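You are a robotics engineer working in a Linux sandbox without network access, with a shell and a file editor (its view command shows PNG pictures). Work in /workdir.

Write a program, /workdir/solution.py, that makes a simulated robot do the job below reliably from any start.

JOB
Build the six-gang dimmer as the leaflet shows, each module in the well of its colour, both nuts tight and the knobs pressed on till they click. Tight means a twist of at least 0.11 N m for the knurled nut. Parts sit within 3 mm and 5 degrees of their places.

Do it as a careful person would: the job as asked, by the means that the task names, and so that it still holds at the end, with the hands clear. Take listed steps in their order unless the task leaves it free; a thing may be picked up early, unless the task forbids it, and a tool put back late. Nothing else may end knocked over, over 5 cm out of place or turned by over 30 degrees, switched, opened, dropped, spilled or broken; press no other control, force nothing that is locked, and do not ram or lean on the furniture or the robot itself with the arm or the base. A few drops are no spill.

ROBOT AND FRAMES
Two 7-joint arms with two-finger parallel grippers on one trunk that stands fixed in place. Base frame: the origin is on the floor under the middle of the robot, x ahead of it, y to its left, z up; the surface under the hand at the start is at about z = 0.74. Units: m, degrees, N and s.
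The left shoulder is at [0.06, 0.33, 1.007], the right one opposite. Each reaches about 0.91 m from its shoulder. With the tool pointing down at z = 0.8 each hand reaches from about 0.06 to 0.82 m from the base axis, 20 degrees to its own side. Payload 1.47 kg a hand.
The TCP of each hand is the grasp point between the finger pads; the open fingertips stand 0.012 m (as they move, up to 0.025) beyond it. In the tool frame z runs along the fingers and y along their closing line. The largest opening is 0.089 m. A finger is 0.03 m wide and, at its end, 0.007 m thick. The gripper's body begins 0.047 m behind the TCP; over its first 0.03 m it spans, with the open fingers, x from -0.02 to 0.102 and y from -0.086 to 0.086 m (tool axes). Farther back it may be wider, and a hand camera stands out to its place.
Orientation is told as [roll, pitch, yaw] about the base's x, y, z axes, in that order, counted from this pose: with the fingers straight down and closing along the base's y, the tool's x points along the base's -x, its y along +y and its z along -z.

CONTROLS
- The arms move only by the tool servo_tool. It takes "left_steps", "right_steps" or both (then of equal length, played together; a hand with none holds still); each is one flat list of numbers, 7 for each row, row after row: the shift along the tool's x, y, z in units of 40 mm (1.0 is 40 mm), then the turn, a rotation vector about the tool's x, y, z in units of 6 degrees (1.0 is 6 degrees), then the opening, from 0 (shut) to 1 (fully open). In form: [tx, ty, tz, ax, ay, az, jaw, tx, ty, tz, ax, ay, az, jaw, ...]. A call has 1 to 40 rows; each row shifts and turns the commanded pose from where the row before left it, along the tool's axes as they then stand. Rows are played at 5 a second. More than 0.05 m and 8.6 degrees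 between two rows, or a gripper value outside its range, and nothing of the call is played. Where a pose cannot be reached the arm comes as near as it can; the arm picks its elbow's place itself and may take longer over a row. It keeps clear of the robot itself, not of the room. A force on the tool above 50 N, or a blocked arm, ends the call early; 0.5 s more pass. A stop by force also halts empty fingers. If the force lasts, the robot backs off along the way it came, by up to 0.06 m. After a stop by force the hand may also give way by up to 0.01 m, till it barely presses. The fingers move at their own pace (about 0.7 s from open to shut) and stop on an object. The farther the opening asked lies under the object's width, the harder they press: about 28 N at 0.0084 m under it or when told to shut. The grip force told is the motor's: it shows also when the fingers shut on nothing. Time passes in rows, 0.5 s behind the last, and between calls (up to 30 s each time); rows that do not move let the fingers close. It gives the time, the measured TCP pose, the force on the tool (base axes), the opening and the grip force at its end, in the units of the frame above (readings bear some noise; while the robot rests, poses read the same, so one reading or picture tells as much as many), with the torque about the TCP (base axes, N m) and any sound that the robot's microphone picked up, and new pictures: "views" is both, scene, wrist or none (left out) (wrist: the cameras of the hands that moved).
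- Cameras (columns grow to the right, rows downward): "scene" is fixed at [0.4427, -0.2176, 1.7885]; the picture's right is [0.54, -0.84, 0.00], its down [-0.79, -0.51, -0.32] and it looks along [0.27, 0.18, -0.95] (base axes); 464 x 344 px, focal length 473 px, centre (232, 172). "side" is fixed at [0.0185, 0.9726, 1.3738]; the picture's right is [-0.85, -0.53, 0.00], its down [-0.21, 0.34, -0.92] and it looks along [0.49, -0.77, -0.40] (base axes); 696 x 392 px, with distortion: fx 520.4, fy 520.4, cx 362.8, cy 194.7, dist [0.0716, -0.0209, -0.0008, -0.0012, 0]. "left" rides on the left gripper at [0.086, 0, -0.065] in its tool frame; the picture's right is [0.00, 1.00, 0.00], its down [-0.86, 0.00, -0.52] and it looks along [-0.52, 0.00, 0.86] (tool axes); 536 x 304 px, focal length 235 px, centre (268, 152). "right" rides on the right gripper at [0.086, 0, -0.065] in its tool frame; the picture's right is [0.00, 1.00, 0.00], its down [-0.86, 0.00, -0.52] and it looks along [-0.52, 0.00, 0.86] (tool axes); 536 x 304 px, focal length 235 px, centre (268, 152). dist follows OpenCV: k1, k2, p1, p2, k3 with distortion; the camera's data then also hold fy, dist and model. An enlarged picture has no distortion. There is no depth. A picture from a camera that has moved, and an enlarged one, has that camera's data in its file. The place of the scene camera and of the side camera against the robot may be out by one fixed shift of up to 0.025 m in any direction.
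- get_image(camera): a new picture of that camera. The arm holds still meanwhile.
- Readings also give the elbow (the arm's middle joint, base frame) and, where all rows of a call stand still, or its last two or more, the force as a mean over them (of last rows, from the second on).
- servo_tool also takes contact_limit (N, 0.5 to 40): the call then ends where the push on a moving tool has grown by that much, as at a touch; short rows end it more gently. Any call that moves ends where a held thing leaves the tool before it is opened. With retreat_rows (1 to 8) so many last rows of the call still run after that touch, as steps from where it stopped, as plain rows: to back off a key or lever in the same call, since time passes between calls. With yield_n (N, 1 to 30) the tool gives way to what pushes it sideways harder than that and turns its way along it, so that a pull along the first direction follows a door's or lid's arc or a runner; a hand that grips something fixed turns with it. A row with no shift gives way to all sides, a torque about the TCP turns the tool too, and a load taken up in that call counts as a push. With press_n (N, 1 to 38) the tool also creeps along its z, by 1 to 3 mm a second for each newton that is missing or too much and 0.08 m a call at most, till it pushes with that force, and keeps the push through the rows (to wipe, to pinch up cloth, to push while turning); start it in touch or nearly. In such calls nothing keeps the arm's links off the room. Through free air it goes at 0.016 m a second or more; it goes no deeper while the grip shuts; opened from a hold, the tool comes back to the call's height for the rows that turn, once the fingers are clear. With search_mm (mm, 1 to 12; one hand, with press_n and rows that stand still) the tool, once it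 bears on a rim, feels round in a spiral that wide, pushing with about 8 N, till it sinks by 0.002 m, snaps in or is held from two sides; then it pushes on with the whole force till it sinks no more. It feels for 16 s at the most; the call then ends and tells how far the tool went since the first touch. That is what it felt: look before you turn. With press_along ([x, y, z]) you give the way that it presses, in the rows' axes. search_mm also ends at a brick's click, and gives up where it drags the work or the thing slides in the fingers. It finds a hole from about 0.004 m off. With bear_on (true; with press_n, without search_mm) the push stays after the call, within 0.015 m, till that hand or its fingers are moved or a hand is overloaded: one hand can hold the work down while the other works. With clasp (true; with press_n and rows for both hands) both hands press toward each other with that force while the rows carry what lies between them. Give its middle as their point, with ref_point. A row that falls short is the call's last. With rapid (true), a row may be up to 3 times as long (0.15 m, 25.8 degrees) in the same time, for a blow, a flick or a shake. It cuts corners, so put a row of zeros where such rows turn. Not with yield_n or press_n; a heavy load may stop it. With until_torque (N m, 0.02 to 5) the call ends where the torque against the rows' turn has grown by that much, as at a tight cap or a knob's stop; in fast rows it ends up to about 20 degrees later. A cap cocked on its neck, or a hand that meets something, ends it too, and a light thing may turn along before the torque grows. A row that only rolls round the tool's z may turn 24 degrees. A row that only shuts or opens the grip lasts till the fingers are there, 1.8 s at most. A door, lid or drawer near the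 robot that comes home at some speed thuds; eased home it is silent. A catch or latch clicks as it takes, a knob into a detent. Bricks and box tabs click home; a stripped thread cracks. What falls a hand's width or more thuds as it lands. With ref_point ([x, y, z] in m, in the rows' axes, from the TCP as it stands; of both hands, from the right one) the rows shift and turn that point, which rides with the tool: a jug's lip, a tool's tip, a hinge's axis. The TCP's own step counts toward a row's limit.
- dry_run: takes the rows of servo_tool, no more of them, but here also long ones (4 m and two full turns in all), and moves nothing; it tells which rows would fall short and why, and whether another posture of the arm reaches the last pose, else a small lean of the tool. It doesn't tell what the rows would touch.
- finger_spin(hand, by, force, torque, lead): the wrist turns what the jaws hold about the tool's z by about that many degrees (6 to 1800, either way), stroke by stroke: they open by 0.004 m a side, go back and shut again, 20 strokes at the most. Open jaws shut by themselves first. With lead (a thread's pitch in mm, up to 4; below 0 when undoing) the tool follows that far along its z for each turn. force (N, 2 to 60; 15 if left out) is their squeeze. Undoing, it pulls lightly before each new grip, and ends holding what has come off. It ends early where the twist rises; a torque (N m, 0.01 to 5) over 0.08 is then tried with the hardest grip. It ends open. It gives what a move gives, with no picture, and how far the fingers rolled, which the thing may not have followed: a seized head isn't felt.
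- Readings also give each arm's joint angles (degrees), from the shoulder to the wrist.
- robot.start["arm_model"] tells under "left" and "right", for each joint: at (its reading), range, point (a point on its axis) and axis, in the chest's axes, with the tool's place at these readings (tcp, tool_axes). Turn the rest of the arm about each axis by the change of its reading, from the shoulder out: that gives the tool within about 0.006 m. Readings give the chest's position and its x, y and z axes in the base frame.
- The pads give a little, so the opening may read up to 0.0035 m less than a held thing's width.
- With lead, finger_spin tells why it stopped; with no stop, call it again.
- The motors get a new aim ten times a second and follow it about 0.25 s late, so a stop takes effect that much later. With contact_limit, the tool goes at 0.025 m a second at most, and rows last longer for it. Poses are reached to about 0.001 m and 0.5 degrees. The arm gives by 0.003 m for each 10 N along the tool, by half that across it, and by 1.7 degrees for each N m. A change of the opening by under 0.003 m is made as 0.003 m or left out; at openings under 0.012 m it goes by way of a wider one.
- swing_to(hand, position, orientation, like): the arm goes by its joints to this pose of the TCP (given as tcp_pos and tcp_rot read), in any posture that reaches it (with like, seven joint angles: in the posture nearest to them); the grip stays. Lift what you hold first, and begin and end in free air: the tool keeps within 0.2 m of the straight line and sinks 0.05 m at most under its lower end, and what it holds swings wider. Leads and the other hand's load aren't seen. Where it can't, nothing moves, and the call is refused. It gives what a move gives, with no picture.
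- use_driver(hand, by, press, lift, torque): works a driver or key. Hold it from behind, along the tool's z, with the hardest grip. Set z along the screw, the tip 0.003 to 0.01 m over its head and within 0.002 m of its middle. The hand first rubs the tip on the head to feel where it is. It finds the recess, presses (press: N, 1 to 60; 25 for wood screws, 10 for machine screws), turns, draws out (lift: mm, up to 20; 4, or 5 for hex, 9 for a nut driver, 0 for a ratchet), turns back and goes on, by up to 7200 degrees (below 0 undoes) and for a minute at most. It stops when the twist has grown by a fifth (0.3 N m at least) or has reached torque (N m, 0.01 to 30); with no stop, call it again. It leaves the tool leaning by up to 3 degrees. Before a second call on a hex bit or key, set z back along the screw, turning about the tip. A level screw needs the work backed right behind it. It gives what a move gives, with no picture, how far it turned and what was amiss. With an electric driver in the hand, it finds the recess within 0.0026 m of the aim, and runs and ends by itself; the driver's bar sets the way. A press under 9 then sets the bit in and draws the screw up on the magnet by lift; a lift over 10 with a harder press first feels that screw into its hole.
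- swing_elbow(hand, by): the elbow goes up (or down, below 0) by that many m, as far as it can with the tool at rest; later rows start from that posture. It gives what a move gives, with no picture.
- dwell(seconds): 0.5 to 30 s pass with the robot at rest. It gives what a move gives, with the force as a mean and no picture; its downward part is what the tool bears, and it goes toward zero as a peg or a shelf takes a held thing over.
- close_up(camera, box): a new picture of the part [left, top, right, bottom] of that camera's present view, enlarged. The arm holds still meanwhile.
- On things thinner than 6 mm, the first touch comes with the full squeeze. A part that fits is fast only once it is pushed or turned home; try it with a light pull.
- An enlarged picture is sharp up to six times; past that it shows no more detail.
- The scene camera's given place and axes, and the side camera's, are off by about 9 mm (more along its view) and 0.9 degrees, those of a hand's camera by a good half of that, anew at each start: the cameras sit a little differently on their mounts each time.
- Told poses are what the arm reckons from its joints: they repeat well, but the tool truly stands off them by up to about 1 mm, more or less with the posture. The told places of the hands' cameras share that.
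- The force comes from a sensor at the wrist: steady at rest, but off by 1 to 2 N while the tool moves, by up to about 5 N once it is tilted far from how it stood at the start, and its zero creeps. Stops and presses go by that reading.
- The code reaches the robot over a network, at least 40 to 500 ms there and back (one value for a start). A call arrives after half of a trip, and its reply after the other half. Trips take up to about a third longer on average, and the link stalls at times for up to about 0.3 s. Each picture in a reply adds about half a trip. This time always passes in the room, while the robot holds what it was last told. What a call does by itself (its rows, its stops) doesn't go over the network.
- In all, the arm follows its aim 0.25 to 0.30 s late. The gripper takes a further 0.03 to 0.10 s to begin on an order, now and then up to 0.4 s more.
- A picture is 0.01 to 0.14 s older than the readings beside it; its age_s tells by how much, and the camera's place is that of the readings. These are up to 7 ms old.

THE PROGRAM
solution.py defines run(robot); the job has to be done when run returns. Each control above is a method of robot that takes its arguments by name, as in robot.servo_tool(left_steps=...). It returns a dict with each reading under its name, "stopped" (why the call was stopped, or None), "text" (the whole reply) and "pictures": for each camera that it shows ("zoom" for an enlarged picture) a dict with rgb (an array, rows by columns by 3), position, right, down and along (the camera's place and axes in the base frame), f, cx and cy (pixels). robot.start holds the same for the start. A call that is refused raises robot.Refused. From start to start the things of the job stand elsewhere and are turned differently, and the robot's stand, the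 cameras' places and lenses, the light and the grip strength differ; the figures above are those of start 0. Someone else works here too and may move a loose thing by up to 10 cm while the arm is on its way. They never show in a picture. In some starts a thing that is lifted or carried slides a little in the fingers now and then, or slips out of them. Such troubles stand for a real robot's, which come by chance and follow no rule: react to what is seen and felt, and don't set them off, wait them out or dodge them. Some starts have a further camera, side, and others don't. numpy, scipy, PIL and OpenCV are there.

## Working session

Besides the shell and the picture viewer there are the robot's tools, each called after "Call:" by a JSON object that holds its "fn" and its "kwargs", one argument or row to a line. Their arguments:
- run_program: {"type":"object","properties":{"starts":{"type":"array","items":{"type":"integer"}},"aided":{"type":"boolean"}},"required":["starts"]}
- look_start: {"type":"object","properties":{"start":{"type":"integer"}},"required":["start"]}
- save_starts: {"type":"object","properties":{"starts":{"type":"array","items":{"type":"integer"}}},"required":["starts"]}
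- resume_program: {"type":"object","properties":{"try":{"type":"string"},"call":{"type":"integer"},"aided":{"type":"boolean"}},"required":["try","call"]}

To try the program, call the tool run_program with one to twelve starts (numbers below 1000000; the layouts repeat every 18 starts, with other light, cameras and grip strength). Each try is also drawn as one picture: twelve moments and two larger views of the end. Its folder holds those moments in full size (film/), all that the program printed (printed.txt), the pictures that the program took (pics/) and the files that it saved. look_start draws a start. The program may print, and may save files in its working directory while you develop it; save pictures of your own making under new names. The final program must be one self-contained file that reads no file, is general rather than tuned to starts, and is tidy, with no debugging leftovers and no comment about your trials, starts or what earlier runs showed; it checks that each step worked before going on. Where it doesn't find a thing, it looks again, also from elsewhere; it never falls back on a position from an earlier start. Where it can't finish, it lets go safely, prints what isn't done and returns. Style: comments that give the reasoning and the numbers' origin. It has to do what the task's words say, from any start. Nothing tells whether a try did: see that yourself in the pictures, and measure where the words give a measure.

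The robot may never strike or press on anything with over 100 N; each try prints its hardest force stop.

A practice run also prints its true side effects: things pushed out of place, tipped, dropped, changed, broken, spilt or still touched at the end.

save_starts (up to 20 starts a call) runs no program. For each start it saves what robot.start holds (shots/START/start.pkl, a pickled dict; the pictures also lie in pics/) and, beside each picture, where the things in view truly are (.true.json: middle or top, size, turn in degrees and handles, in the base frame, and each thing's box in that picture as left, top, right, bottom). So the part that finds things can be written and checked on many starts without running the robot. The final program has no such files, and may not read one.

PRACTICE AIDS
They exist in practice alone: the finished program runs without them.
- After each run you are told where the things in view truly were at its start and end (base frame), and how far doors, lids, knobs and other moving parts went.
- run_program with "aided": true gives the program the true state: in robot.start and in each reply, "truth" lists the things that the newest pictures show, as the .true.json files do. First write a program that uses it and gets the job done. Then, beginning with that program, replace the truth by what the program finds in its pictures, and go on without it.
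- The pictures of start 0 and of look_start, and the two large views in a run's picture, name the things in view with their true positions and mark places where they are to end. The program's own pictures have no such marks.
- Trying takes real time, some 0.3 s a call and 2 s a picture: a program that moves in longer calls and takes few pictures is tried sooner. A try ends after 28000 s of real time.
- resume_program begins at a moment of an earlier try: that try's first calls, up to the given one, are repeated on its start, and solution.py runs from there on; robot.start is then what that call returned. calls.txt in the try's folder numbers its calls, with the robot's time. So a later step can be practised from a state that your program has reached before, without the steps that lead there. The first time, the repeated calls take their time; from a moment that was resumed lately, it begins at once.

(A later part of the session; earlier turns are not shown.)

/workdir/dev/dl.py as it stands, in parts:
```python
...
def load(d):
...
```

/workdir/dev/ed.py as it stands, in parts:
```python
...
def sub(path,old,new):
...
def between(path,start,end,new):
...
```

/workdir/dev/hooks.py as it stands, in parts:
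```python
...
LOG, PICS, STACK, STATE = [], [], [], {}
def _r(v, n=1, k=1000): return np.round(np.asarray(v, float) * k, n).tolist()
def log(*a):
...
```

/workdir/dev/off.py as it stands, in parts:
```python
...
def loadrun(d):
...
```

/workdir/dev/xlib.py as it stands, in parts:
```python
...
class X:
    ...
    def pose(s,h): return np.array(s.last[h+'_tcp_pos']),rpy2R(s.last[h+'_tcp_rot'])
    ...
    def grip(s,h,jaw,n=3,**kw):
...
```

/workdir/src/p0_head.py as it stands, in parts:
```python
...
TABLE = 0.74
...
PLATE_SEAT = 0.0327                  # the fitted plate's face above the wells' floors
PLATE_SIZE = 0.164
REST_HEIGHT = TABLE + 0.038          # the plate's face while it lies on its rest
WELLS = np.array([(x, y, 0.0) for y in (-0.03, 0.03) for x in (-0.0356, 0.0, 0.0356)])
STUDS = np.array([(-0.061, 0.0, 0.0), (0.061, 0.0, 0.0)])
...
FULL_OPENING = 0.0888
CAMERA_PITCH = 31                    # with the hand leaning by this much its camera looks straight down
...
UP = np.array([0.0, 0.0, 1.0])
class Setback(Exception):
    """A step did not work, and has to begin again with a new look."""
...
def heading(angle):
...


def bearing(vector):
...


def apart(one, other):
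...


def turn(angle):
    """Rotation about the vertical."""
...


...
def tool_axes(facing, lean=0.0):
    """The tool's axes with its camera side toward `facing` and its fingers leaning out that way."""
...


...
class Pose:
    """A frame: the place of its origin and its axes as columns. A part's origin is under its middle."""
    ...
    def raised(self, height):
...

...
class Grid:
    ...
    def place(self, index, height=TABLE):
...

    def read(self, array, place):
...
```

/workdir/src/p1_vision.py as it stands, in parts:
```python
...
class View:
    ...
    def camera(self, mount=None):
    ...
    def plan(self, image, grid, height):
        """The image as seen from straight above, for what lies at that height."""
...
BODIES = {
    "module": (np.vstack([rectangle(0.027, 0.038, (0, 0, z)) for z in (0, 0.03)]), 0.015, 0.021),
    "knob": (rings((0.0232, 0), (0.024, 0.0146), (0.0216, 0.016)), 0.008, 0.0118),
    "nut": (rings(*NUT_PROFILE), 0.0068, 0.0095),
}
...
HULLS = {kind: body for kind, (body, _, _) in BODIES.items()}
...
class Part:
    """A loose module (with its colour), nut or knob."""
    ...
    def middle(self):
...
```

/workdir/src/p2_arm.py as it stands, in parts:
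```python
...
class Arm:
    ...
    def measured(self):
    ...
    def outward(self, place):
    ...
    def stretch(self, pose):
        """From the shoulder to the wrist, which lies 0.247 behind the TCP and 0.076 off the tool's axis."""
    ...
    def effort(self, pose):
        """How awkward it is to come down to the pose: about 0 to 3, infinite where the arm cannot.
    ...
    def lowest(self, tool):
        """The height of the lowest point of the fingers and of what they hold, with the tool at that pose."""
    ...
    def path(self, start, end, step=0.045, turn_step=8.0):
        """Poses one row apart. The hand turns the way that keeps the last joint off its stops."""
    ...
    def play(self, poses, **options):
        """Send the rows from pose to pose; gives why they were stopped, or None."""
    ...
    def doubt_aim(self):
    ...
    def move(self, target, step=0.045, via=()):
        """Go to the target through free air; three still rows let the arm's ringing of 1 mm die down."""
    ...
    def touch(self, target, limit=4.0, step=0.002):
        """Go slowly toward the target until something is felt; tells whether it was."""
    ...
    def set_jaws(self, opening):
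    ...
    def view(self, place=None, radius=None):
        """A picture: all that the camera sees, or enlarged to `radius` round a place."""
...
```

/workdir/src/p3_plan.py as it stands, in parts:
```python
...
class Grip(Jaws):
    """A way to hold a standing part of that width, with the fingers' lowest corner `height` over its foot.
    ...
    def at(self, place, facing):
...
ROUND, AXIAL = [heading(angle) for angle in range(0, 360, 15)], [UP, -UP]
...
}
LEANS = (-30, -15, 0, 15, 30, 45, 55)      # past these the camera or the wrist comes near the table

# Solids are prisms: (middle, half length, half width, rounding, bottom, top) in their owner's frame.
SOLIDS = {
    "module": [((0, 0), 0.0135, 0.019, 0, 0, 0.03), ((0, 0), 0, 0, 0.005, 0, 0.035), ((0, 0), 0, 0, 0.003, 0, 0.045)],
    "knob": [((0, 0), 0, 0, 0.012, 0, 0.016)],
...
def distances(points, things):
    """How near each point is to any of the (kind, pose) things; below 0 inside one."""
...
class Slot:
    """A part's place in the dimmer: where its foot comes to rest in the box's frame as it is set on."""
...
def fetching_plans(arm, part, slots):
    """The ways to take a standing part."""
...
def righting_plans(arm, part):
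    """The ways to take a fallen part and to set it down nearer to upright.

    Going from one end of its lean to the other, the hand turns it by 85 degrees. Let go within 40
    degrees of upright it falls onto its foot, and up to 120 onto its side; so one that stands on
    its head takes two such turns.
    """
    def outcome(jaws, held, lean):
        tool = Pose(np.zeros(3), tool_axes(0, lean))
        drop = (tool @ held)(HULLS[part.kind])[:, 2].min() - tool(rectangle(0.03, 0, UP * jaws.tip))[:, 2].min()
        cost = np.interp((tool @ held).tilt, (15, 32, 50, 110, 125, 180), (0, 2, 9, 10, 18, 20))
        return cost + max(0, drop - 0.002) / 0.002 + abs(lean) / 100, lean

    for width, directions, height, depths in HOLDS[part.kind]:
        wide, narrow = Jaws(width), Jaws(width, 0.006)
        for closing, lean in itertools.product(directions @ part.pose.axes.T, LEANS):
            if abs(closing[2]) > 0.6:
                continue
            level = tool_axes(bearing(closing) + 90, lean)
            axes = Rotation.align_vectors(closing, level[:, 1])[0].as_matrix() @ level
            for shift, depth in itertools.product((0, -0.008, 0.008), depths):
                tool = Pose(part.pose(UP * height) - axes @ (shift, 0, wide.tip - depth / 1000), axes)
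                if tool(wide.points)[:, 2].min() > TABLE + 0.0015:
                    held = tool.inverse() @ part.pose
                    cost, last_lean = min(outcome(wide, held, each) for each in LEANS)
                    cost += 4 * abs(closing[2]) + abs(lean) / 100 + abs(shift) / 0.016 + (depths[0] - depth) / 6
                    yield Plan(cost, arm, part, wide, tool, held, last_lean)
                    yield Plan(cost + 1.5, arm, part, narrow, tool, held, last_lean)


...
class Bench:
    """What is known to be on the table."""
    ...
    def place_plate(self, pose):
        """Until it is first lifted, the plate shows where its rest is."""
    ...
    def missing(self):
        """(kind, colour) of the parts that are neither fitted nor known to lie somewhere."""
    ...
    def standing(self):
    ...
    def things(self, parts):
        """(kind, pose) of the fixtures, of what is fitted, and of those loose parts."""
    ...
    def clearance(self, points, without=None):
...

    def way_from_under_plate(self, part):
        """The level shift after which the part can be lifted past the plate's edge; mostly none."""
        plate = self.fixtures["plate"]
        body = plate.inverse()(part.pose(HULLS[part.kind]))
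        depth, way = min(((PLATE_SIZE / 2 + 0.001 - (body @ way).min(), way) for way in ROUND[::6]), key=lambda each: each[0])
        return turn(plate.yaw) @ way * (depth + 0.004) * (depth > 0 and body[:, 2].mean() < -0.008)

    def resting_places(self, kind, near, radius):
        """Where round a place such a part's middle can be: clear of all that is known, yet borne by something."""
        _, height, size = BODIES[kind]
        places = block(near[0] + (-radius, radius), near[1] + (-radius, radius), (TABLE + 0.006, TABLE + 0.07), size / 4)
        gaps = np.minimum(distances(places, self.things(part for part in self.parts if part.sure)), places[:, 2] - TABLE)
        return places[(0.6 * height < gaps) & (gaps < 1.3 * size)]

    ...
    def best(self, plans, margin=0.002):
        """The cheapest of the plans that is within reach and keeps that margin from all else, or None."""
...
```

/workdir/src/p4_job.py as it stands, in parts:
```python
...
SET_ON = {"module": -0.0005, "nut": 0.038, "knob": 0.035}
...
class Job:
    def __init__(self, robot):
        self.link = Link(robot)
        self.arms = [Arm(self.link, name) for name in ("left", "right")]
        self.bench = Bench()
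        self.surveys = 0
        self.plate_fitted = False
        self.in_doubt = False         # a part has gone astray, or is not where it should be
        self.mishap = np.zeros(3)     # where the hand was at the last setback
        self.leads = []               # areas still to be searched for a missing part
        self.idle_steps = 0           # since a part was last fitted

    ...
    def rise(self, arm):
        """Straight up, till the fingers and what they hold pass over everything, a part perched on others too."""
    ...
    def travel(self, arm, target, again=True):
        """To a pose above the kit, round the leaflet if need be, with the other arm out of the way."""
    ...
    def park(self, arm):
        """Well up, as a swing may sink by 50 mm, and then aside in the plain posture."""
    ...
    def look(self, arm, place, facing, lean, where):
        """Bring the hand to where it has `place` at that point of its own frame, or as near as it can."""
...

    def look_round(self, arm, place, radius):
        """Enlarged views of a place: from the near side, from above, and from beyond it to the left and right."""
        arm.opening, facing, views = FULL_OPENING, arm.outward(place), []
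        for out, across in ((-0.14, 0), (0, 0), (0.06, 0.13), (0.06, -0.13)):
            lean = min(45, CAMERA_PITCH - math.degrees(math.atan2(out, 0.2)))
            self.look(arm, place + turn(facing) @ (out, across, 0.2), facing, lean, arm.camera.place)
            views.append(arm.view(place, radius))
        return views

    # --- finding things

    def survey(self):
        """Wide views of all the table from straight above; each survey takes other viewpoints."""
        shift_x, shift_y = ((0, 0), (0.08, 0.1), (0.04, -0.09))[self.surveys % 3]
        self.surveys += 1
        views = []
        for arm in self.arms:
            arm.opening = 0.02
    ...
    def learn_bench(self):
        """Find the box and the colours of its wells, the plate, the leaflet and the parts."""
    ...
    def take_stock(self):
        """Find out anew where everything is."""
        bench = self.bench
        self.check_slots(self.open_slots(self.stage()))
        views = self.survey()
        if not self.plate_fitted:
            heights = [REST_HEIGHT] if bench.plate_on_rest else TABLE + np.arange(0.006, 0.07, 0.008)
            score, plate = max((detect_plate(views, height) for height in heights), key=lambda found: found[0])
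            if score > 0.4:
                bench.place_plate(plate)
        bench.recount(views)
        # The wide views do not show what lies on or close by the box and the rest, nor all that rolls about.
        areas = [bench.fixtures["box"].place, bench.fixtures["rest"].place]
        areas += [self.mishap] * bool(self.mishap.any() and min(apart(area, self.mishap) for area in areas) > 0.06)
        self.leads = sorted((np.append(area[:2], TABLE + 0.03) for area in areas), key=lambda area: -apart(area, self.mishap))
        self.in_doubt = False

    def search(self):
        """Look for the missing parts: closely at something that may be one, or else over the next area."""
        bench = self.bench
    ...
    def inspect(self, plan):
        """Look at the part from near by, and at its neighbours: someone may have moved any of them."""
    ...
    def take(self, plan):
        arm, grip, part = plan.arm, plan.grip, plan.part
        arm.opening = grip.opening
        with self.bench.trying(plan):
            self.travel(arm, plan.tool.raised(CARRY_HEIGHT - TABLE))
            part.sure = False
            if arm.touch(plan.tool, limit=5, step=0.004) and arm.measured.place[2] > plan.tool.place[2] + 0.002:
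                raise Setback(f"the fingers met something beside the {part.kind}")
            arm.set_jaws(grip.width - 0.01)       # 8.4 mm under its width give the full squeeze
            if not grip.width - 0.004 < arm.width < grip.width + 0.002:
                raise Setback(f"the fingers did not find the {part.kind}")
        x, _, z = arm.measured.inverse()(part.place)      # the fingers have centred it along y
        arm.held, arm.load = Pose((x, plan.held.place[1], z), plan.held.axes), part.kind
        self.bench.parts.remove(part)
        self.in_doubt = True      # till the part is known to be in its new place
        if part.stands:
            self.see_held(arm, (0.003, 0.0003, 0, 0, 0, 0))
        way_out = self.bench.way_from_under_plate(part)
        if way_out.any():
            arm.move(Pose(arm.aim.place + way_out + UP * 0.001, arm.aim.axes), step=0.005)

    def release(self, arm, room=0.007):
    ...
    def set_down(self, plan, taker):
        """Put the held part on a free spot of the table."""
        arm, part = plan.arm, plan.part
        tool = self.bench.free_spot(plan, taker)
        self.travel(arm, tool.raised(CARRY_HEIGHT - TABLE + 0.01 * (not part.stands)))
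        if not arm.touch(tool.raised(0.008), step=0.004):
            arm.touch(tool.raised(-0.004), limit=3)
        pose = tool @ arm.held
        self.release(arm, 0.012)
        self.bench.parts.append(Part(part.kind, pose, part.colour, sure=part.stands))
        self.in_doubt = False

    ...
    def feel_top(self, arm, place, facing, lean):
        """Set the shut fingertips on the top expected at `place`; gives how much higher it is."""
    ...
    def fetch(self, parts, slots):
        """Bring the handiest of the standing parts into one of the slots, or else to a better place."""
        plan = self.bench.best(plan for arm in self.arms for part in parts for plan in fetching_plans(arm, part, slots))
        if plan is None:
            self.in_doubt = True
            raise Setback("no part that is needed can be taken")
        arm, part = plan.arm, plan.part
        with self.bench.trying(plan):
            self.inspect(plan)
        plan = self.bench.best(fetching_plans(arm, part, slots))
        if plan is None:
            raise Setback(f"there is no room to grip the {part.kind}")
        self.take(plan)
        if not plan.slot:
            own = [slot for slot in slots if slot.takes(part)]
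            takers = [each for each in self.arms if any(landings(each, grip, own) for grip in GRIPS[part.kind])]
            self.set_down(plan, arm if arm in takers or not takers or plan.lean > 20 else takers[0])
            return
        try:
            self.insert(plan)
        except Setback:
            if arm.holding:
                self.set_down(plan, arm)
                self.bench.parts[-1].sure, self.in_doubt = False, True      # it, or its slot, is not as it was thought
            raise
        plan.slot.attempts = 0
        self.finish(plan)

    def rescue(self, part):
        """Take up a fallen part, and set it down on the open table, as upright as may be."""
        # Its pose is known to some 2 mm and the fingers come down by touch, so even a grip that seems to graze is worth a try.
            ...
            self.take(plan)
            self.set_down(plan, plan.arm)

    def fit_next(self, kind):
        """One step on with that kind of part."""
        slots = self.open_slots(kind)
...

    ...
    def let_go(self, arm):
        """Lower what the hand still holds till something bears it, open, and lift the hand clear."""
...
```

View /tmp/m.png

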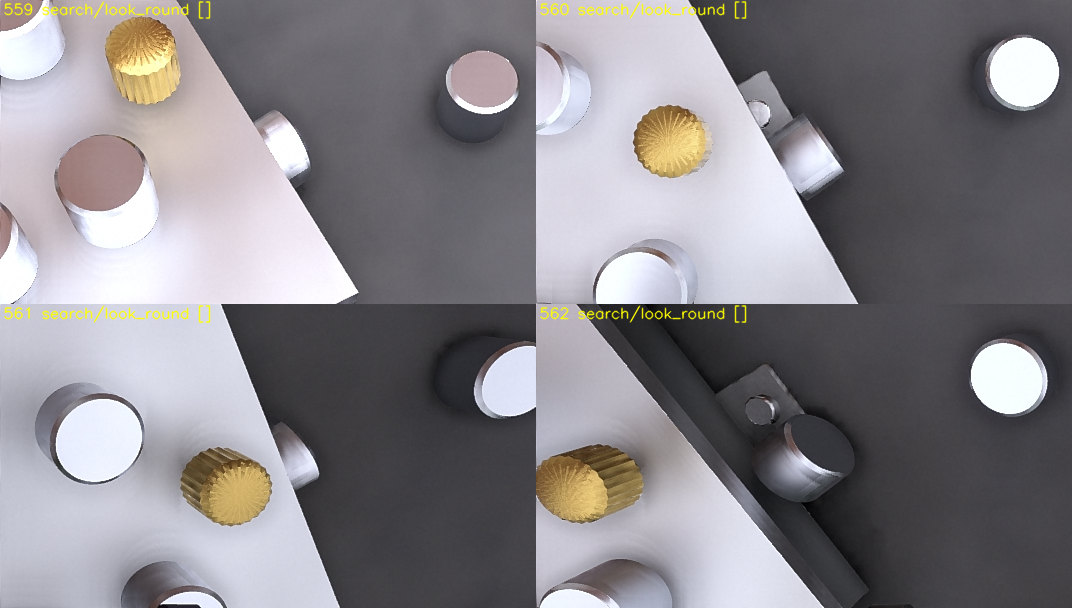

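```bash
cd /workdir/dev; cat sab.py sab2.py ed.py t18.py build.py; python - <<'E'
import pickle
D=pickle.load(open('../runs/034_start100/data.pkl','rb')); print(D['truth'])
import json,glob
print(open(glob.glob('../shots/200/*left*.true.json')[0]).read()[:900] if glob.glob('../shots/200/*left*.true.json') else glob.glob('../shots/200/*')+glob.glob('../shots/200/pics/*'))
E
```

```text
# ---- saboteur: lets go of the held part at a chosen moment of the carry
RNG = np.random.default_rng()
SAB = dict(at=None, t0=0)
_play = Arm.play
def play(self, poses, **options):
    if self.held and SAB['at'] is not None and len(poses) > 1 and 'press_n' not in options:
        n = SAB['at'](self, poses)
        if n is not None:
            SAB['at'] = None; rows = []
            for k, (before, after) in enumerate(list(zip(poses, poses[1:]))[:n + 3]):
                step = before.inverse() @ after
                rows.append([*step.place / 0.04, *np.degrees(rotation_vector(step.axes)) / 6, (self.opening if k < n else self.width + 0.004) / FULL_OPENING])
            for first in range(0, len(rows), 40):
                self.link.call('servo_tool', **{self.name + '_steps': np.ravel(rows[first:first + 40]).tolist()}, **options)
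            self.link.call('servo_tool', **{self.name + '_steps': [0] * 6 + [self.opening / FULL_OPENING]})
            self.doubt_aim(); log('SABOTAGE', _r(self.measured.place)); SAB['dropped'] = self.measured((0, 0, 0.02))
            raise Setback('the part slipped out of the fingers (sabotage)')
    return _play(self, poses, **options)
Arm.play = play
def after(seconds):
    st = {}
    def at(arm, poses):
        now = arm.link.readings['time_s']; left = seconds - (now - st.setdefault('t0', now))
        return max(0, int(left / 0.2)) if left < 0.2 * (len(poses) - 1) + 0.3 else None
    return at
def near_box(radius, z=9):
    def at(arm, poses):
        ks = [k for k, p in enumerate(poses[1:]) if apart((p @ arm.held).place, arm.box.place) < radius and (p @ arm.held).place[2] < z]
        return ks[0] if ks else None
    return at
STATE['limit']=4200
DROPS=[0]
def arm_sab(T):
    SAB['at']=None
    if DROPS[0]<MAXDROPS and RNG.random()<PDROP:
        SAB['at']=after(RNG.uniform(0.5,T)); DROPS[0]+=1
MAXDROPS,PDROP=6,0.3
_take=Job.take
def take(self,plan):
    SAB['at']=None; _take(self,plan); arm_sab({'module':10,'nut':14,'knob':9}[plan.part.kind])
Job.take=take
_cp=Job.carry_plate
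def cp(self,*a):
    arm_sab(11); _cp(self,*a)
Job.carry_plate=cp
_rel=Job.release
def rel(self,*a,**k):
    if SAB['at']: SAB['at']=None; DROPS[0]-=1
    return _rel(self,*a,**k)
Job.release=rel
_tn=Job.tighten_nut
def tn(self,*a,**k):
    if SAB['at']: SAB['at']=None; DROPS[0]-=1
    return _tn(self,*a,**k)
Job.tighten_nut=tn
H='/workdir/src/p0_head.py'; V='/workdir/src/p1_vision.py'; A='/workdir/src/p2_arm.py'; P='/workdir/src/p3_plan.py'; J='/workdir/src/p4_job.py'
def sub(path,old,new):
    s=open(path).read(); assert s.count(old)==1,(path,old[:80],s.count(old)); open(path,'w').write(s.replace(old,new))
def between(path,start,end,new):
    s=open(path).read(); assert s.count(start)==1,(start,s.count(start)); a=s.index(start); b=s.index(end,a) if end else len(s); open(path,'w').write(s[:a]+new+s[b:])
F='/workdir/src/p1z_fallen.py'
from off import *
import time
D,arms=loadrun('028_start102')
b=Bench(); b.fixtures['box']=arms['left'].box; b.place_plate(Pose((0.6,-0.35,REST_HEIGHT))); print(b.fixtures['box'].place)
rng=np.random.default_rng(1)
def lie(kind,R,xy):
    p=Pose((*xy,0),R); return p.raised(TABLE-p(HULLS[kind])[:,2].min())
Ry=lambda a:Rotation.from_euler('y',a,degrees=True).as_matrix(); Rx=lambda a:Rotation.from_euler('x',a,degrees=True).as_matrix()
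for kind,name,R in (('knob','side',Ry(90)),('knob','head',Ry(180)),('nut','side',Ry(90)),('nut','head',Ry(180)),('module','side',Ry(90)),('module','end',Rx(90)),('module','head',Ry(132)),('module','head2',Rx(142))):
    out=[]
    for k in range(10):
        while 1:
            xy=rng.uniform((0.38,-0.5),(0.8,0.5))
            if distances(np.array([[*xy,TABLE+0.01]]),b.things([])+[('shade',b.fixtures['plate'])])[0]>0.04: break
        part=Part(kind,lie(kind,turn(rng.uniform(0,360))@R,xy),'red',True); b.parts=[part]; t=time.time()
        p=b.best((p for a in arms.values() for p in righting_plans(a,part)),margin=0.001)
        if p is None: out.append('none'); continue
        tool=Pose(np.zeros(3),tool_axes(0,p.lean))
        out.append('%.0f>%d:%.0f(c%.0f w%.0f)'%(np.degrees(np.arcsin(p.tool.axes[2,0])),p.lean,(tool@p.held).tilt,p.cost,p.grip.width*1000))
    print(kind,name,'%.1fs'%(time.time()-t),*out)
"""build.py [dev [extra.py]] : joins src/p*.py into solution.py"""
import sys,glob,re
parts=[re.sub(r'^from p\d\w* import \*\n','',open(f).read(),flags=re.M).strip('\n') for f in sorted(glob.glob('/workdir/src/p*.py'),key=lambda f:f.replace('p1z','p1_z'))]
s='\n\n\n'.join(parts)+'\n'
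if len(sys.argv)>1:
    s+='\n\n'+open('/workdir/dev/hooks.py').read()
    for f in sys.argv[2:]: s+='\n\n'+open(f).read()
open('/workdir/solution.py','w').write(s); compile(s,'solution.py','exec'); print(len(s.split('\n')),'lines')
None
['../shots/200/start.pkl', '../shots/200/pics', '../shots/200/pics/000_scene.png', '../shots/200/pics/000_left.json', '../shots/200/pics/000_left.png', '../shots/200/pics/000_side.true.json', '../shots/200/pics/000_scene.json', '../shots/200/pics/000_scene.true.json', '../shots/200/pics/000_right.true.json', '../shots/200/pics/000_right.png', '../shots/200/pics/000_left.true.json', '../shots/200/pics/000_side.json', '../shots/200/pics/000_right.json', '../shots/200/pics/000_side.png']
```

```bash
cd /workdir/dev; cp -r ../src ../src_old_036; cat > f1.py <<'E'
from ed import *
sub(P,'''LEANS = (-30, -15, 0, 15, 30, 45, 55)      # past these the camera or the wrist comes near the table
''','''LEANS = (-30, -15, 0, 15, 30, 45, 55)      # past these the camera or the wrist comes near the table
# Shifts of the fingers along their width, with their costs. The plate overhangs the box's wall by 13 mm,
# and a part that lies against that wall is reached only with the pads' very edges.
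SHIFTS = [(0, 0)] + [(side * shift, cost) for shift, cost in ((0.008, 0.5), (0.013, 5), (0.016, 9), (0.019, 15)) for side in (-1, 1)]
''')
sub(P,'''            for shift, depth in itertools.product((0, -0.008, 0.008), depths):''','''            for (shift, shift_cost), depth in itertools.product(SHIFTS, depths):''')
sub(P,'''abs(lean) / 100 + abs(shift) / 0.016 + (depths[0]''','''abs(lean) / 100 + shift_cost + (depths[0]''')
between(P,'    def way_from_under_plate','    def resting_places','''    def plate_edge(self, place):
        """The outward direction of the plate's edge that is nearest to the place, and how far beyond that edge it lies."""
        plate = self.fixtures["plate"]
        beyond, angle = max(((place - plate.place) @ heading(plate.yaw + angle), angle) for angle in range(0, 360, 90))
        return heading(plate.yaw + angle), beyond - PLATE_SIZE / 2

    def way_from_under_plate(self, part):
        """The level shift after which the part can be lifted past the plate's edge; mostly none."""
        way, beyond = self.plate_edge(part.middle)
        depth = ((part.middle - part.pose(HULLS[part.kind])) @ way).max() - beyond
        return way * (depth + 0.005) * (depth > -0.001 and part.middle[2] < self.fixtures["plate"].place[2] - 0.008)

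''')
between(J,'    def look_round','    # --- finding things','''    def look_round(self, arm, place, radius):
        """Enlarged views of a place: from the near side, from above, and from beyond it to the left and right.

        At the plate's edge all four are taken from its outer side, to see under it.
        """
        arm.opening, facing, views = FULL_OPENING, arm.outward(place), []
        way, beyond = self.bench.plate_edge(place)
        offsets = np.array([(-0.14, 0, 0), (0, 0, 0), (0.06, 0.13, 0), (0.06, -0.13, 0)])
        if abs(beyond) < 0.02:
            offsets = 0.55 * offsets + 0.1 * way @ turn(facing)
        for offset in offsets:
            lean = min(45, CAMERA_PITCH - math.degrees(math.atan2(offset[0], 0.2)))
            self.look(arm, place + turn(facing) @ offset + UP * 0.2, facing, lean, arm.camera.place)
            views.append(arm.view(place, radius))
        return views

''')
between(J,'        # The wide views do not show what lies on','        self.in_doubt = False\n\n    def search','''        # The wide views do not show what lies on or close by the box and the rest, nor all that rolls about.
        # Last come the plate's edges, under which a part can hide.
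        areas = [bench.fixtures["box"].place, bench.fixtures["rest"].place]
        areas += [self.mishap] * bool(self.mishap.any() and min(apart(area, self.mishap) for area in areas) > 0.06)
        edges = bench.fixtures["plate"](np.array(ROUND[::6]) * PLATE_SIZE / 2)
        self.leads = [np.append(area[:2], TABLE + 0.03) for group in (edges, areas)
                      for area in sorted(group, key=lambda area: -apart(area, self.mishap))]
''')
sub(J,'''        if plan is None:
            self.in_doubt = True
            raise Setback("no part that is needed can be taken")
''','''        if plan is None:
            if any(self.rescue(part) for part in parts):      # hemmed in: any hold will do to get it out
                return
            self.in_doubt = True
            raise Setback("no part that is needed can be taken")
''')
sub(J,'''        """Take up a fallen part, and set it down on the open table, as upright as may be."""''','''        """Take up a fallen part, and set it down on the open table, as upright as may be; tells whether there was a way."""''')
sub(J,'''            self.set_down(plan, plan.arm)

''','''            self.set_down(plan, plan.arm)
        return not part.stuck

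''')
sub(J,'''sure=part.stands))''','''sure=part.stands and pose.tilt < 1))''')
E
python f1.py; cat off.py | head -50; cat > t21.py <<'E'
from off import *
import time
D,arms=loadrun('036_start251')
box=arms['left'].box
b=Bench(); b.fixtures['box']=box; b.place_plate(Pose((0.6,0.35,REST_HEIGHT))); b.plate_on_rest=False; b.place_plate(box@Pose(UP*PLATE_SEAT)); print(box.place,box.yaw)
b.slots=[Slot('module',w+UP*SET_ON['module'],'red') for w in WELLS]+[Slot(k,p+UP*SET_ON[k]) for k,ps in (('nut',STUDS),('knob',WELLS)) for p in ps]
rng=np.random.default_rng(int(sys.argv[1]))
def lie(kind,R,xy):
    p=Pose((*xy,0),R); p=Pose(p.place-(p(UP*BODIES[kind][1])-p.place)*(1,1,0),R); return p.raised(TABLE-p(HULLS[kind])[:,2].min())
Ry=lambda a:Rotation.from_euler('y',a,degrees=True).as_matrix()
for kind,name,R in (('knob','foot',Ry(0)),('knob','side',Ry(90)),('knob','head',Ry(180)),('nut','foot',Ry(0)),('nut','side',Ry(90)),('nut','head',Ry(180))):
    out=[]
    for k in range(12):
        for s in b.slots: s.filled=s.kind=='module' or (kind=='knob' and (s.kind=='nut' or rng.random()<0.7))
        while 1:
            r,t=rng.uniform(0.075,0.097),rng.uniform(-0.08,0.08); xy=box(turn(90*rng.integers(4))@(r,t,0))[:2]
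            part=Part(kind,lie(kind,turn(rng.uniform(0,360))@R,xy),None,True)
            if distances(part.pose(HULLS[kind]),b.things([])).min()>0: break
        b.parts=[part]; t0=time.time()
        p=b.best((p for a in arms.values() for p in righting_plans(a,part)),margin=-0.002)
        if p is None: out.append('[r%.0f t%.0f NONE]'%(r*1e3,t*1e3)); continue
        tool=Pose(np.zeros(3),tool_axes(0,p.lean))
        out.append('[r%.0f s%.0f w%.0f c%.0f]'%(r*1e3,1e3*p.held(UP*BODIES[kind][1])[0],p.grip.width*1000,1e3*b.clearance(p.tool(p.grip.points),part)))
    print(kind,name,'%.1fs'%(time.time()-t0),*out,flush=True)
E
time python t21.py 1
```

```text
import sys; sys.path.insert(0,'/workdir/src'); sys.path.insert(0,'/workdir/dev')
from p4_job import *; from dl import *
np.set_printoptions(precision=2,suppress=True,linewidth=200)
KIND={'dimmer module':'module','knurled nut':'nut','dimmer knob':'knob','faceplate':'plate'}
class FA(Arm):
    measured=None; width=0.02
    def __init__(s,name):
        s.name=name; s.side=1 if name=='left' else -1; s.shoulder=np.array([0.06,0.33*s.side,1.007]); s.mount=np.zeros(6); s.balance=np.ones(3); s.box=None; s.parked=False; s.held=None
def mk(p,arms,w=None):
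    a=arms[p['hand']]; a.measured=Pose(*p['tcp']); a.width=p.get('width',w); return View(a,p)
def loadrun(d):
    D=load(d if d.startswith('/') else '/workdir/runs/'+d); arms={h:FA(h) for h in('left','right')}
    for h,a in D.get('arms',{}).items():
        arms[h].mount=a['mount']; arms[h].camera=Pose(*a['camera']); arms[h].box=a['box'] and Pose(*a['box'])
    for h in arms:
        V=[mk(p,arms) for p in D['pics'] if 'survey' in p['tag'] and p['hand']==h][:4]
        if V: arms[h].balance=white_balance(V)
    return D,arms
def draw(v,kind,pose,img=None,col=(0,255,255)):
    im=(v.rgb if img is None else img).clip(0,255).astype(np.uint8).copy(); P,N,_=outline(v,SHAPES[kind][1],pose)
    for u in v.project(pose(P)): cv2.circle(im,(int(u[0]*16),int(u[1]*16)),14,col,-1,cv2.LINE_AA,4)
    return im
[0.61 0.12 0.74] 89.85010014229124
knob foot 11.1s [r93 s13 w24 c1] [r97 s8 w24 c7] [r89 s13 w24 c5] [r88 s-13 w24 c2] [r92 s13 w24 c5] [r93 s8 w24 c3] [r95 s8 w24 c5] [r90 s-13 w24 c5] [r89 s13 w24 c4] [r92 s8 w24 c2] [r92 s-8 w24 c1] [r81 s19 w24 c1]
knob side 4.0s [r89 s-19 w24 c2] [r86 s-13 w16 c3] [r82 s16 w16 c1] [r84 t47 NONE] [r96 s19 w24 c2] [r96 s13 w16 c2] [r81 t-38 NONE] [r90 s16 w24 c2] [r77 s-16 w16 c-1] [r95 s-19 w24 c-2] [r93 s16 w16 c1] [r87 t-0 NONE]
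knob head 4.4s [r87 s16 w24 c3] [r78 s13 w24 c2] [r81 s19 w24 c-0] [r87 s-16 w24 c4] [r93 s8 w24 c2] [r83 s-13 w24 c0] [r93 s13 w24 c5] [r82 s16 w24 c-1] [r80 s8 w24 c1] [r86 s-16 w24 c2] [r89 s-13 w24 c2] [r91 s-13 w24 c5]
nut foot 3.8s [r95 s-8 w18 c6] [r95 s8 w18 c5] [r84 s16 w18 c0] [r91 s-8 w18 c1] [r91 s-13 w18 c3] [r89 s-13 w18 c2] [r95 s-8 w18 c6] [r85 s13 w18 c1] [r81 s13 w18 c1] [r87 s-13 w18 c1] [r94 s8 w18 c4] [r84 s-13 w18 c2]
nut side 2.7s [r91 s-8 w14 c1] [r83 t-28 NONE] [r94 s-16 w18 c2] [r84 t30 NONE] [r88 s-19 w18 c-0] [r96 s8 w14 c6] [r91 s-13 w14 c2] [r88 s-16 w18 c3] [r77 s-19 w18 c-1] [r85 t59 NONE] [r86 s-16 w18 c1] [r86 t46 NONE]
nut head 9.0s [r87 s-13 w18 c-1] [r89 s-8 w18 c1] [r93 s8 w18 c2] [r84 s16 w18 c0] [r93 s-13 w18 c3] [r94 s-8 w18 c3] [r87 s-16 w18 c3] [r93 s-8 w18 c2] [r92 s8 w18 c1] [r87 s16 w18 c3] [r97 s8 w18 c3] [r85 s16 w18 c1]
real	5m32.662s
user	5m31.840s
sys	0m0.647s
```

```bash
cd /workdir/dev; cat > f2.py <<'E'
from ed import *
between(P,'# Shifts of the fingers along','\n# Solids are prisms','''SHIFTS = (0, -0.008, 0.008, -0.013, 0.013)      # of the fingers along their width; a pad reaches 15 mm to either side
''')
sub(P,'''            for (shift, shift_cost), depth in itertools.product(SHIFTS, depths):''','''            for shift, depth in itertools.product(SHIFTS, depths):''')
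sub(P,'''abs(lean) / 100 + shift_cost + (depths[0]''','''abs(lean) / 100 + abs(shift / 0.009) ** 4 + (depths[0]''')
between(P,'    def way_from_under_plate','    def resting_places','''    def overhang(self, part):
        """The way out from under the plate, and how far the part reaches in there (below 0 if it does not)."""
        way, beyond = self.plate_edge(part.middle)
        if part.middle[2] > self.fixtures["plate"].place[2] - 0.008:
            return way, -math.inf
        return way, ((part.middle - part.pose(HULLS[part.kind])) @ way).max() - beyond

''')
sub(J,'''        way_out = self.bench.way_from_under_plate(part)
        if way_out.any():
            arm.move(Pose(arm.aim.place + way_out + UP * 0.001, arm.aim.axes), step=0.005)
''','''        way, depth = self.bench.overhang(part)
        if depth > -0.001:
            arm.move(Pose(arm.aim.place + way * (depth + 0.005) + UP * 0.001, arm.aim.axes), step=0.005)
''')
between(J,'    def rescue','    def fit_next','''    def draw_out(self, part):
        """Pull a part from under the plate's edge with the shut fingertips on its top, 2 mm clear of that edge."""
        way, beyond = self.bench.plate_edge(part.middle)
        top = np.append(part.middle[:2], part.pose(HULLS[part.kind])[:, 2].max()) + way * (0.017 - beyond)
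        arm, facing = min(itertools.product(self.arms, (bearing(way), bearing(-way))),
                          key=lambda each: each[0].effort(Grip(0, 0).at(top + way * 0.03, each[1])))
        part.sure = False
        self.feel_top(arm, top, facing, 0)
        arm.play(arm.path(arm.aim, Pose(arm.aim.place + way * 0.03, arm.aim.axes), 0.003), press_n=3)
        arm.doubt_aim()
        self.rise(arm)
        part.pose = Pose(part.place + way * 0.022, part.pose.axes)      # one that rolls goes half as far as one that slides

    def rescue(self, part):
        """Get a fallen part onto the open table, as upright as may be; tells whether there was a way."""
        sheltered = self.bench.overhang(part)[1] > -0.012
        # Its pose is known to some 2 mm and the fingers come down by touch, so even a grip that seems to graze is worth a try.
        plan = self.bench.best((plan for arm in self.arms for plan in righting_plans(arm, part)), 0.002 if sheltered else -0.002)
        if plan:
            self.take(plan)
            self.set_down(plan, plan.arm)
        elif sheltered:
            self.draw_out(part)
        part.stuck = not (plan or sheltered)
        return not part.stuck

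''')
E
python f2.py; cat > x2.py <<'E'
# plants parts under the fitted plate's edge
RNG=np.random.default_rng(); STATE['limit']=9000
def plant(job,part,lying):
    b=job.bench; box=b.fixtures['box']
    plans=[p for a in job.arms for p in fetching_plans(a,part,[]) if p.lean==(55 if lying else 0)]
    plan=b.best(plans)
    if not plan: return False
    job.inspect(plan); plan=b.best(p for p in fetching_plans(plan.arm,part,[]) if p.lean==(55 if lying else 0))
    if not plan: return False
    job.take(plan); arm=plan.arm
    for k in range(4000):
        way=heading(box.yaw+90*RNG.integers(4)); t=RNG.uniform(-0.07,0.07); r=RNG.uniform(0.1,0.112)
        spot=box.place+way*r+np.cross(UP,way)*t
        axes=tool_axes(RNG.uniform(0,360),-30 if lying else 0)
        tool=Pose(spot-axes@arm.held(UP*BODIES[arm.load][1]),axes); tool=tool.raised(TABLE-arm.lowest(tool))
        push=[Grip(0,0).at(np.append(spot[:2],TABLE+0.007)+way*d,f) for f in (bearing(way),bearing(-way)) for d in (0.035,)]
        push=min(push,key=arm.effort)
        if arm.effort(tool)<2 and arm.effort(push)<2.5 and arm.stretch(tool)>0.3 and b.clearance(tool(plan.grip.points))>0.003 and distances(np.array([spot,spot+way*0.03]),[(q.kind,q.pose) for q in b.parts]).min()>0.025: break
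    else: job.set_down(plan,arm); return False
    job.travel(arm,tool.raised(0.076)); arm.touch(tool.raised(0.008),step=0.004) or arm.touch(tool.raised(-0.004),limit=3)
    job.release(arm,0.012); arm.opening=0
    job.travel(arm,push.raised(0.06)); arm.set_jaws(0); arm.touch(push,step=0.004)
    goal=RNG.uniform(0.093,0.102) if part.kind=='knob' else RNG.uniform(0.089,0.1)
    arm.touch(Pose(push.place-way*(r+0.035-goal-0.015),push.axes),limit=3,step=0.002)
    arm.move(Pose(arm.aim.place+way*0.004,arm.aim.axes)); job.rise(arm)
    log('PLANTED',part.kind,lying,_r(spot-way*(r-goal+0.012)),'t %.0f goal %.0f'%(t*1e3,goal*1e3))
    job.mishap=spot+RNG.normal(0,0.04,3); job.in_doubt=True
    return True
def guarded(job,f):
    try: return f()
    except Setback as s:
        print('%.0f'%job.link.readings['time_s'],s)
        for arm in job.arms:
            if not arm.parked: job.mishap=arm.measured.place; job.let_go(arm)
def main(job):
    b=job.bench; job.learn_bench()
    for s in b.slots: s.done=s.kind!='knob'
    while not job.plate_fitted: guarded(job,job.step)
    job.check_slots=lambda slots:None
    class Ready(Exception): pass
    def fit_next(kind):
        near=[p for p in b.standing() if p.kind!='module' and b.overhang(p)[1]>-0.012]
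        if near: job.fetch(near,[])
        elif b.missing(): job.in_doubt=True
        else: raise Ready
    job.fit_next=fit_next
    while job.link.readings['time_s']<2600:
        kind='knob' if RNG.random()<0.7 else 'nut'
        parts=[p for p in b.standing() if p.kind==kind]; RNG.shuffle(parts); lying=RNG.random()<0.65
        if not any(guarded(job,lambda:plant(job,p,lying)) for p in parts[:1]): 
            if not job.in_doubt: continue
        t0=job.link.readings['time_s']
        for n in range(40):
            job.idle_steps=n
            try: guarded(job,job.step)
            except Ready: print('ok',kind,lying,n,'%.0f-%.0f'%(t0,job.link.readings['time_s'])); break
        else: print('LOST',kind,lying,t0); break
    for a in job.arms: job.park(a)
E
cd ..; python dev/build.py dev dev/x2.py
```

```text
1953 lines
```

Call:
{"fn": "run_program", "kwargs": {
  "starts": [251,111,112]
}}

```text
start 251: the program ran to its end; ended at 1106 s after 532 calls; force stops 0; side effects: none; picture: runs/037_start251/film.png
truly, at the start (base frame, m): dimmer module middle [0.463, -0.185, 0.762], turned 79.0 degrees; dimmer module middle [0.647, -0.282, 0.762], turned 146.0 degrees; dimmer module middle [0.842, -0.079, 0.762], turned 116.0 degrees; dimmer module middle [0.583, -0.359, 0.762], turned 112.0 degrees; dimmer module middle [0.446, 0.149, 0.762], turned -29.0 degrees; dimmer module middle [0.444, 0.024, 0.762], turned -29.0 degrees; faceplate middle [0.596, 0.353, 0.775], turned -119.0 degrees; knurled nut middle [0.452, 0.234, 0.747], turned 119.0 degrees; knurled nut middle [0.739, 0.129, 0.747], turned -172.0 degrees; dimmer knob middle [0.637, -0.218, 0.748], turned 2.0 degrees; dimmer knob middle [0.693, -0.03, 0.748], turned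 -117.0 degrees; dimmer knob middle [0.53, -0.144, 0.748], turned 8.0 degrees; dimmer knob middle [0.818, 0.039, 0.748], turned 159.0 degrees; dimmer knob middle [0.756, 0.226, 0.748], turned -133.0 degrees; dimmer knob middle [0.712, 0.415, 0.748], turned -160.0 degrees; plate rest middle [0.596, 0.353, 0.758], turned -119.0 degrees
truly, at the end (base frame, m): dimmer module middle [0.463, -0.185, 0.762], turned 79.0 degrees; dimmer module middle [0.647, -0.282, 0.762], turned 146.0 degrees; dimmer module middle [0.842, -0.079, 0.762], turned 116.0 degrees; dimmer module middle [0.583, -0.359, 0.762], turned 112.0 degrees; dimmer module middle [0.446, 0.149, 0.762], turned -29.0 degrees; dimmer module middle [0.444, 0.024, 0.762], turned -29.0 degrees; faceplate middle [0.61, 0.12, 0.773], turned 89.0 degrees; knurled nut middle [0.452, 0.234, 0.747], turned 119.0 degrees; knurled nut middle [0.739, 0.129, 0.747], turned -172.0 degrees; dimmer knob middle [0.637, -0.218, 0.748], turned 2.0 degrees; dimmer knob middle [0.693, -0.03, 0.748], turned -117.0 degrees; dimmer knob middle [0.574, -0.048, 0.748], turned 108.0 degrees; dimmer knob middle [0.54, 0.037, 0.752], turned 179.0 degrees; dimmer knob middle [0.756, 0.226, 0.748], turned -133.0 degrees; dimmer knob middle [0.712, 0.415, 0.748], turned -160.0 degrees; plate rest middle [0.596, 0.353, 0.758], turned -119.0 degrees
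139 the part slipped out of the fingers
ok knob True 4 295-414
549 nothing is felt where the part was set on
578 nothing is felt where the part was set on
607 nothing is felt where the part was set on
643 nothing is felt where the part was set on
672 nothing is felt where the part was set on
700 nothing is felt where the part was set on
729 nothing is felt where the part was set on
766 nothing is felt where the part was set on
794 nothing is felt where the part was set on
823 nothing is felt where the part was set on
852 nothing is felt where the part was set on
888 nothing is felt where the part was set on
916 nothing is felt where the part was set on
945 nothing is felt where the part was set on
974 nothing is felt where the part was set on
1004 nothing is felt where the part was set on
1040 nothing is felt where the part was set on
1069 nothing is felt where the part was set on
1097 nothing is felt where the part was set on
LOST knob True 459.3
t=1106 cpu=118 pics=172

start 111: the program ran to its end; ended at 2466 s after 1268 calls; force stops 0; side effects: none; picture: runs/037_start111/film.png
truly, at the start (base frame, m): dimmer module middle [0.783, 0.056, 0.762], turned 133.0 degrees; dimmer module middle [0.643, -0.078, 0.762], turned -179.0 degrees; dimmer module middle [0.628, -0.413, 0.762], turned -65.0 degrees; dimmer module middle [0.723, 0.076, 0.762], turned -93.0 degrees; dimmer module middle [0.542, -0.26, 0.762], turned -70.0 degrees; dimmer module middle [0.734, -0.238, 0.762], turned -170.0 degrees; faceplate middle [0.608, 0.301, 0.775], turned -79.0 degrees; knurled nut middle [0.741, 0.148, 0.747], turned 45.0 degrees; dimmer knob middle [0.524, -0.108, 0.748], turned 153.0 degrees; dimmer knob middle [0.544, -0.192, 0.748],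 turned 53.0 degrees; dimmer knob middle [0.743, -0.07, 0.748], turned 128.0 degrees; dimmer knob middle [0.743, 0.231, 0.748], turned 162.0 degrees; dimmer knob middle [0.568, 0.188, 0.748], turned 103.0 degrees; dimmer knob middle [0.652, 0.181, 0.748], turned -31.0 degrees; plate rest middle [0.608, 0.301, 0.758], turned -79.0 degrees
truly, at the end (base frame, m): dimmer module middle [0.783, 0.056, 0.762], turned 133.0 degrees; dimmer module middle [0.643, -0.078, 0.762], turned -179.0 degrees; dimmer module middle [0.628, -0.413, 0.762], turned -65.0 degrees; dimmer module middle [0.726, 0.068, 0.762], turned -80.0 degrees; dimmer module middle [0.542, -0.26, 0.762], turned -70.0 degrees; dimmer module middle [0.734, -0.238, 0.762], turned -170.0 degrees; faceplate middle [0.611, 0.071, 0.773], turned -90.0 degrees; knurled nut middle [0.42, 0.059, 0.747], turned 12.0 degrees; knurled nut middle [0.518, -0.08, 0.747], turned -165.0 degrees; dimmer knob middle [0.463, 0.148, 0.748], turned 81.0 degrees; dimmer knob middle [0.544, -0.192, 0.748], turned 53.0 degrees; dimmer knob middle [0.743, -0.07, 0.748], turned 128.0 degrees; dimmer knob middle [0.46, -0.022, 0.748], turned -68.0 degrees; dimmer knob middle [0.652, 0.181, 0.748], turned -31.0 degrees; plate rest middle [0.608, 0.301, 0.758], turned -79.0 degrees
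ok knob True 9 188-370
ok nut False 3 411-488
ok nut False 5 525-653
ok nut True 21 698-1124
ok knob True 9 1177-1366
1542 the fingers did not find the knob
1574 the fingers did not find the knob
ok knob True 15 1410-1642
2099 the fingers did not find the nut
LOST nut False 1698.9
t=2466 cpu=391 pics=446

start 112: the program ran to its end; ended at 2611 s after 1218 calls; force stops 0; side effects: none; picture: runs/037_start112/film.png
truly, at the start (base frame, m): dimmer module middle [0.711, -0.242, 0.762], turned -157.0 degrees; dimmer module middle [0.58, -0.437, 0.762], turned -175.0 degrees; dimmer module middle [0.729, -0.037, 0.762], turned -116.0 degrees; dimmer module middle [0.817, -0.161, 0.762], turned 109.0 degrees; dimmer module middle [0.745, -0.11, 0.762], turned 126.0 degrees; dimmer module middle [0.443, 0.03, 0.762], turned 84.0 degrees; faceplate middle [0.581, 0.278, 0.775], turned -55.0 degrees; knurled nut middle [0.732, 0.072, 0.747], turned -14.0 degrees; knurled nut middle [0.454, -0.096, 0.747], turned 12.0 degrees; dimmer knob middle [0.795, 0.116, 0.748], turned 47.0 degrees; dimmer knob middle [0.682, -0.185, 0.748], turned 160.0 degrees; dimmer knob middle [0.712, 0.119, 0.748], turned -59.0 degrees; dimmer knob middle [0.53, 0.131, 0.748], turned -83.0 degrees; dimmer knob middle [0.497, 0.079, 0.748], turned 4.0 degrees; dimmer knob middle [0.709, 0.253, 0.748], turned 121.0 degrees; plate rest middle [0.581, 0.278, 0.758], turned -55.0 degrees
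truly, at the end (base frame, m): dimmer module middle [0.711, -0.242, 0.762], turned -157.0 degrees; dimmer module middle [0.58, -0.437, 0.762], turned -175.0 degrees; dimmer module middle [0.729, -0.037, 0.762], turned -116.0 degrees; dimmer module middle [0.817, -0.161, 0.762], turned 109.0 degrees; dimmer module middle [0.745, -0.11, 0.762], turned 126.0 degrees; dimmer module middle [0.443, 0.03, 0.762], turned 84.0 degrees; faceplate middle [0.609, 0.021, 0.773], turned -90.0 degrees; knurled nut middle [0.732, 0.072, 0.747], turned -14.0 degrees; knurled nut middle [0.454, -0.096, 0.747], turned 12.0 degrees; dimmer knob middle [0.527, -0.144, 0.748], turned -113.0 degrees; dimmer knob middle [0.458, 0.197, 0.748], turned 16.0 degrees; dimmer knob middle [0.402, 0.098, 0.748], turned 42.0 degrees; dimmer knob middle [0.396, -0.04, 0.748], turned -118.0 degrees; dimmer knob middle [0.599, -0.142, 0.748], turned -139.0 degrees; dimmer knob middle [0.437, -0.178, 0.748], turned -141.0 degrees; plate rest middle [0.581, 0.278, 0.758], turned -55.0 degrees
410 swing_to was refused: it found no way there; nothing moved
753 the fingers did not find the knob
ok knob True 25 240-823
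ok knob True 4 875-976
ok knob False 4 1022-1139
ok knob True 5 1198-1292
ok knob True 16 1351-1687
ok knob True 18 1739-2168
ok knob True 7 2217-2362
ok knob True 8 2418-2604
t=2611 cpu=258 pics=385
```

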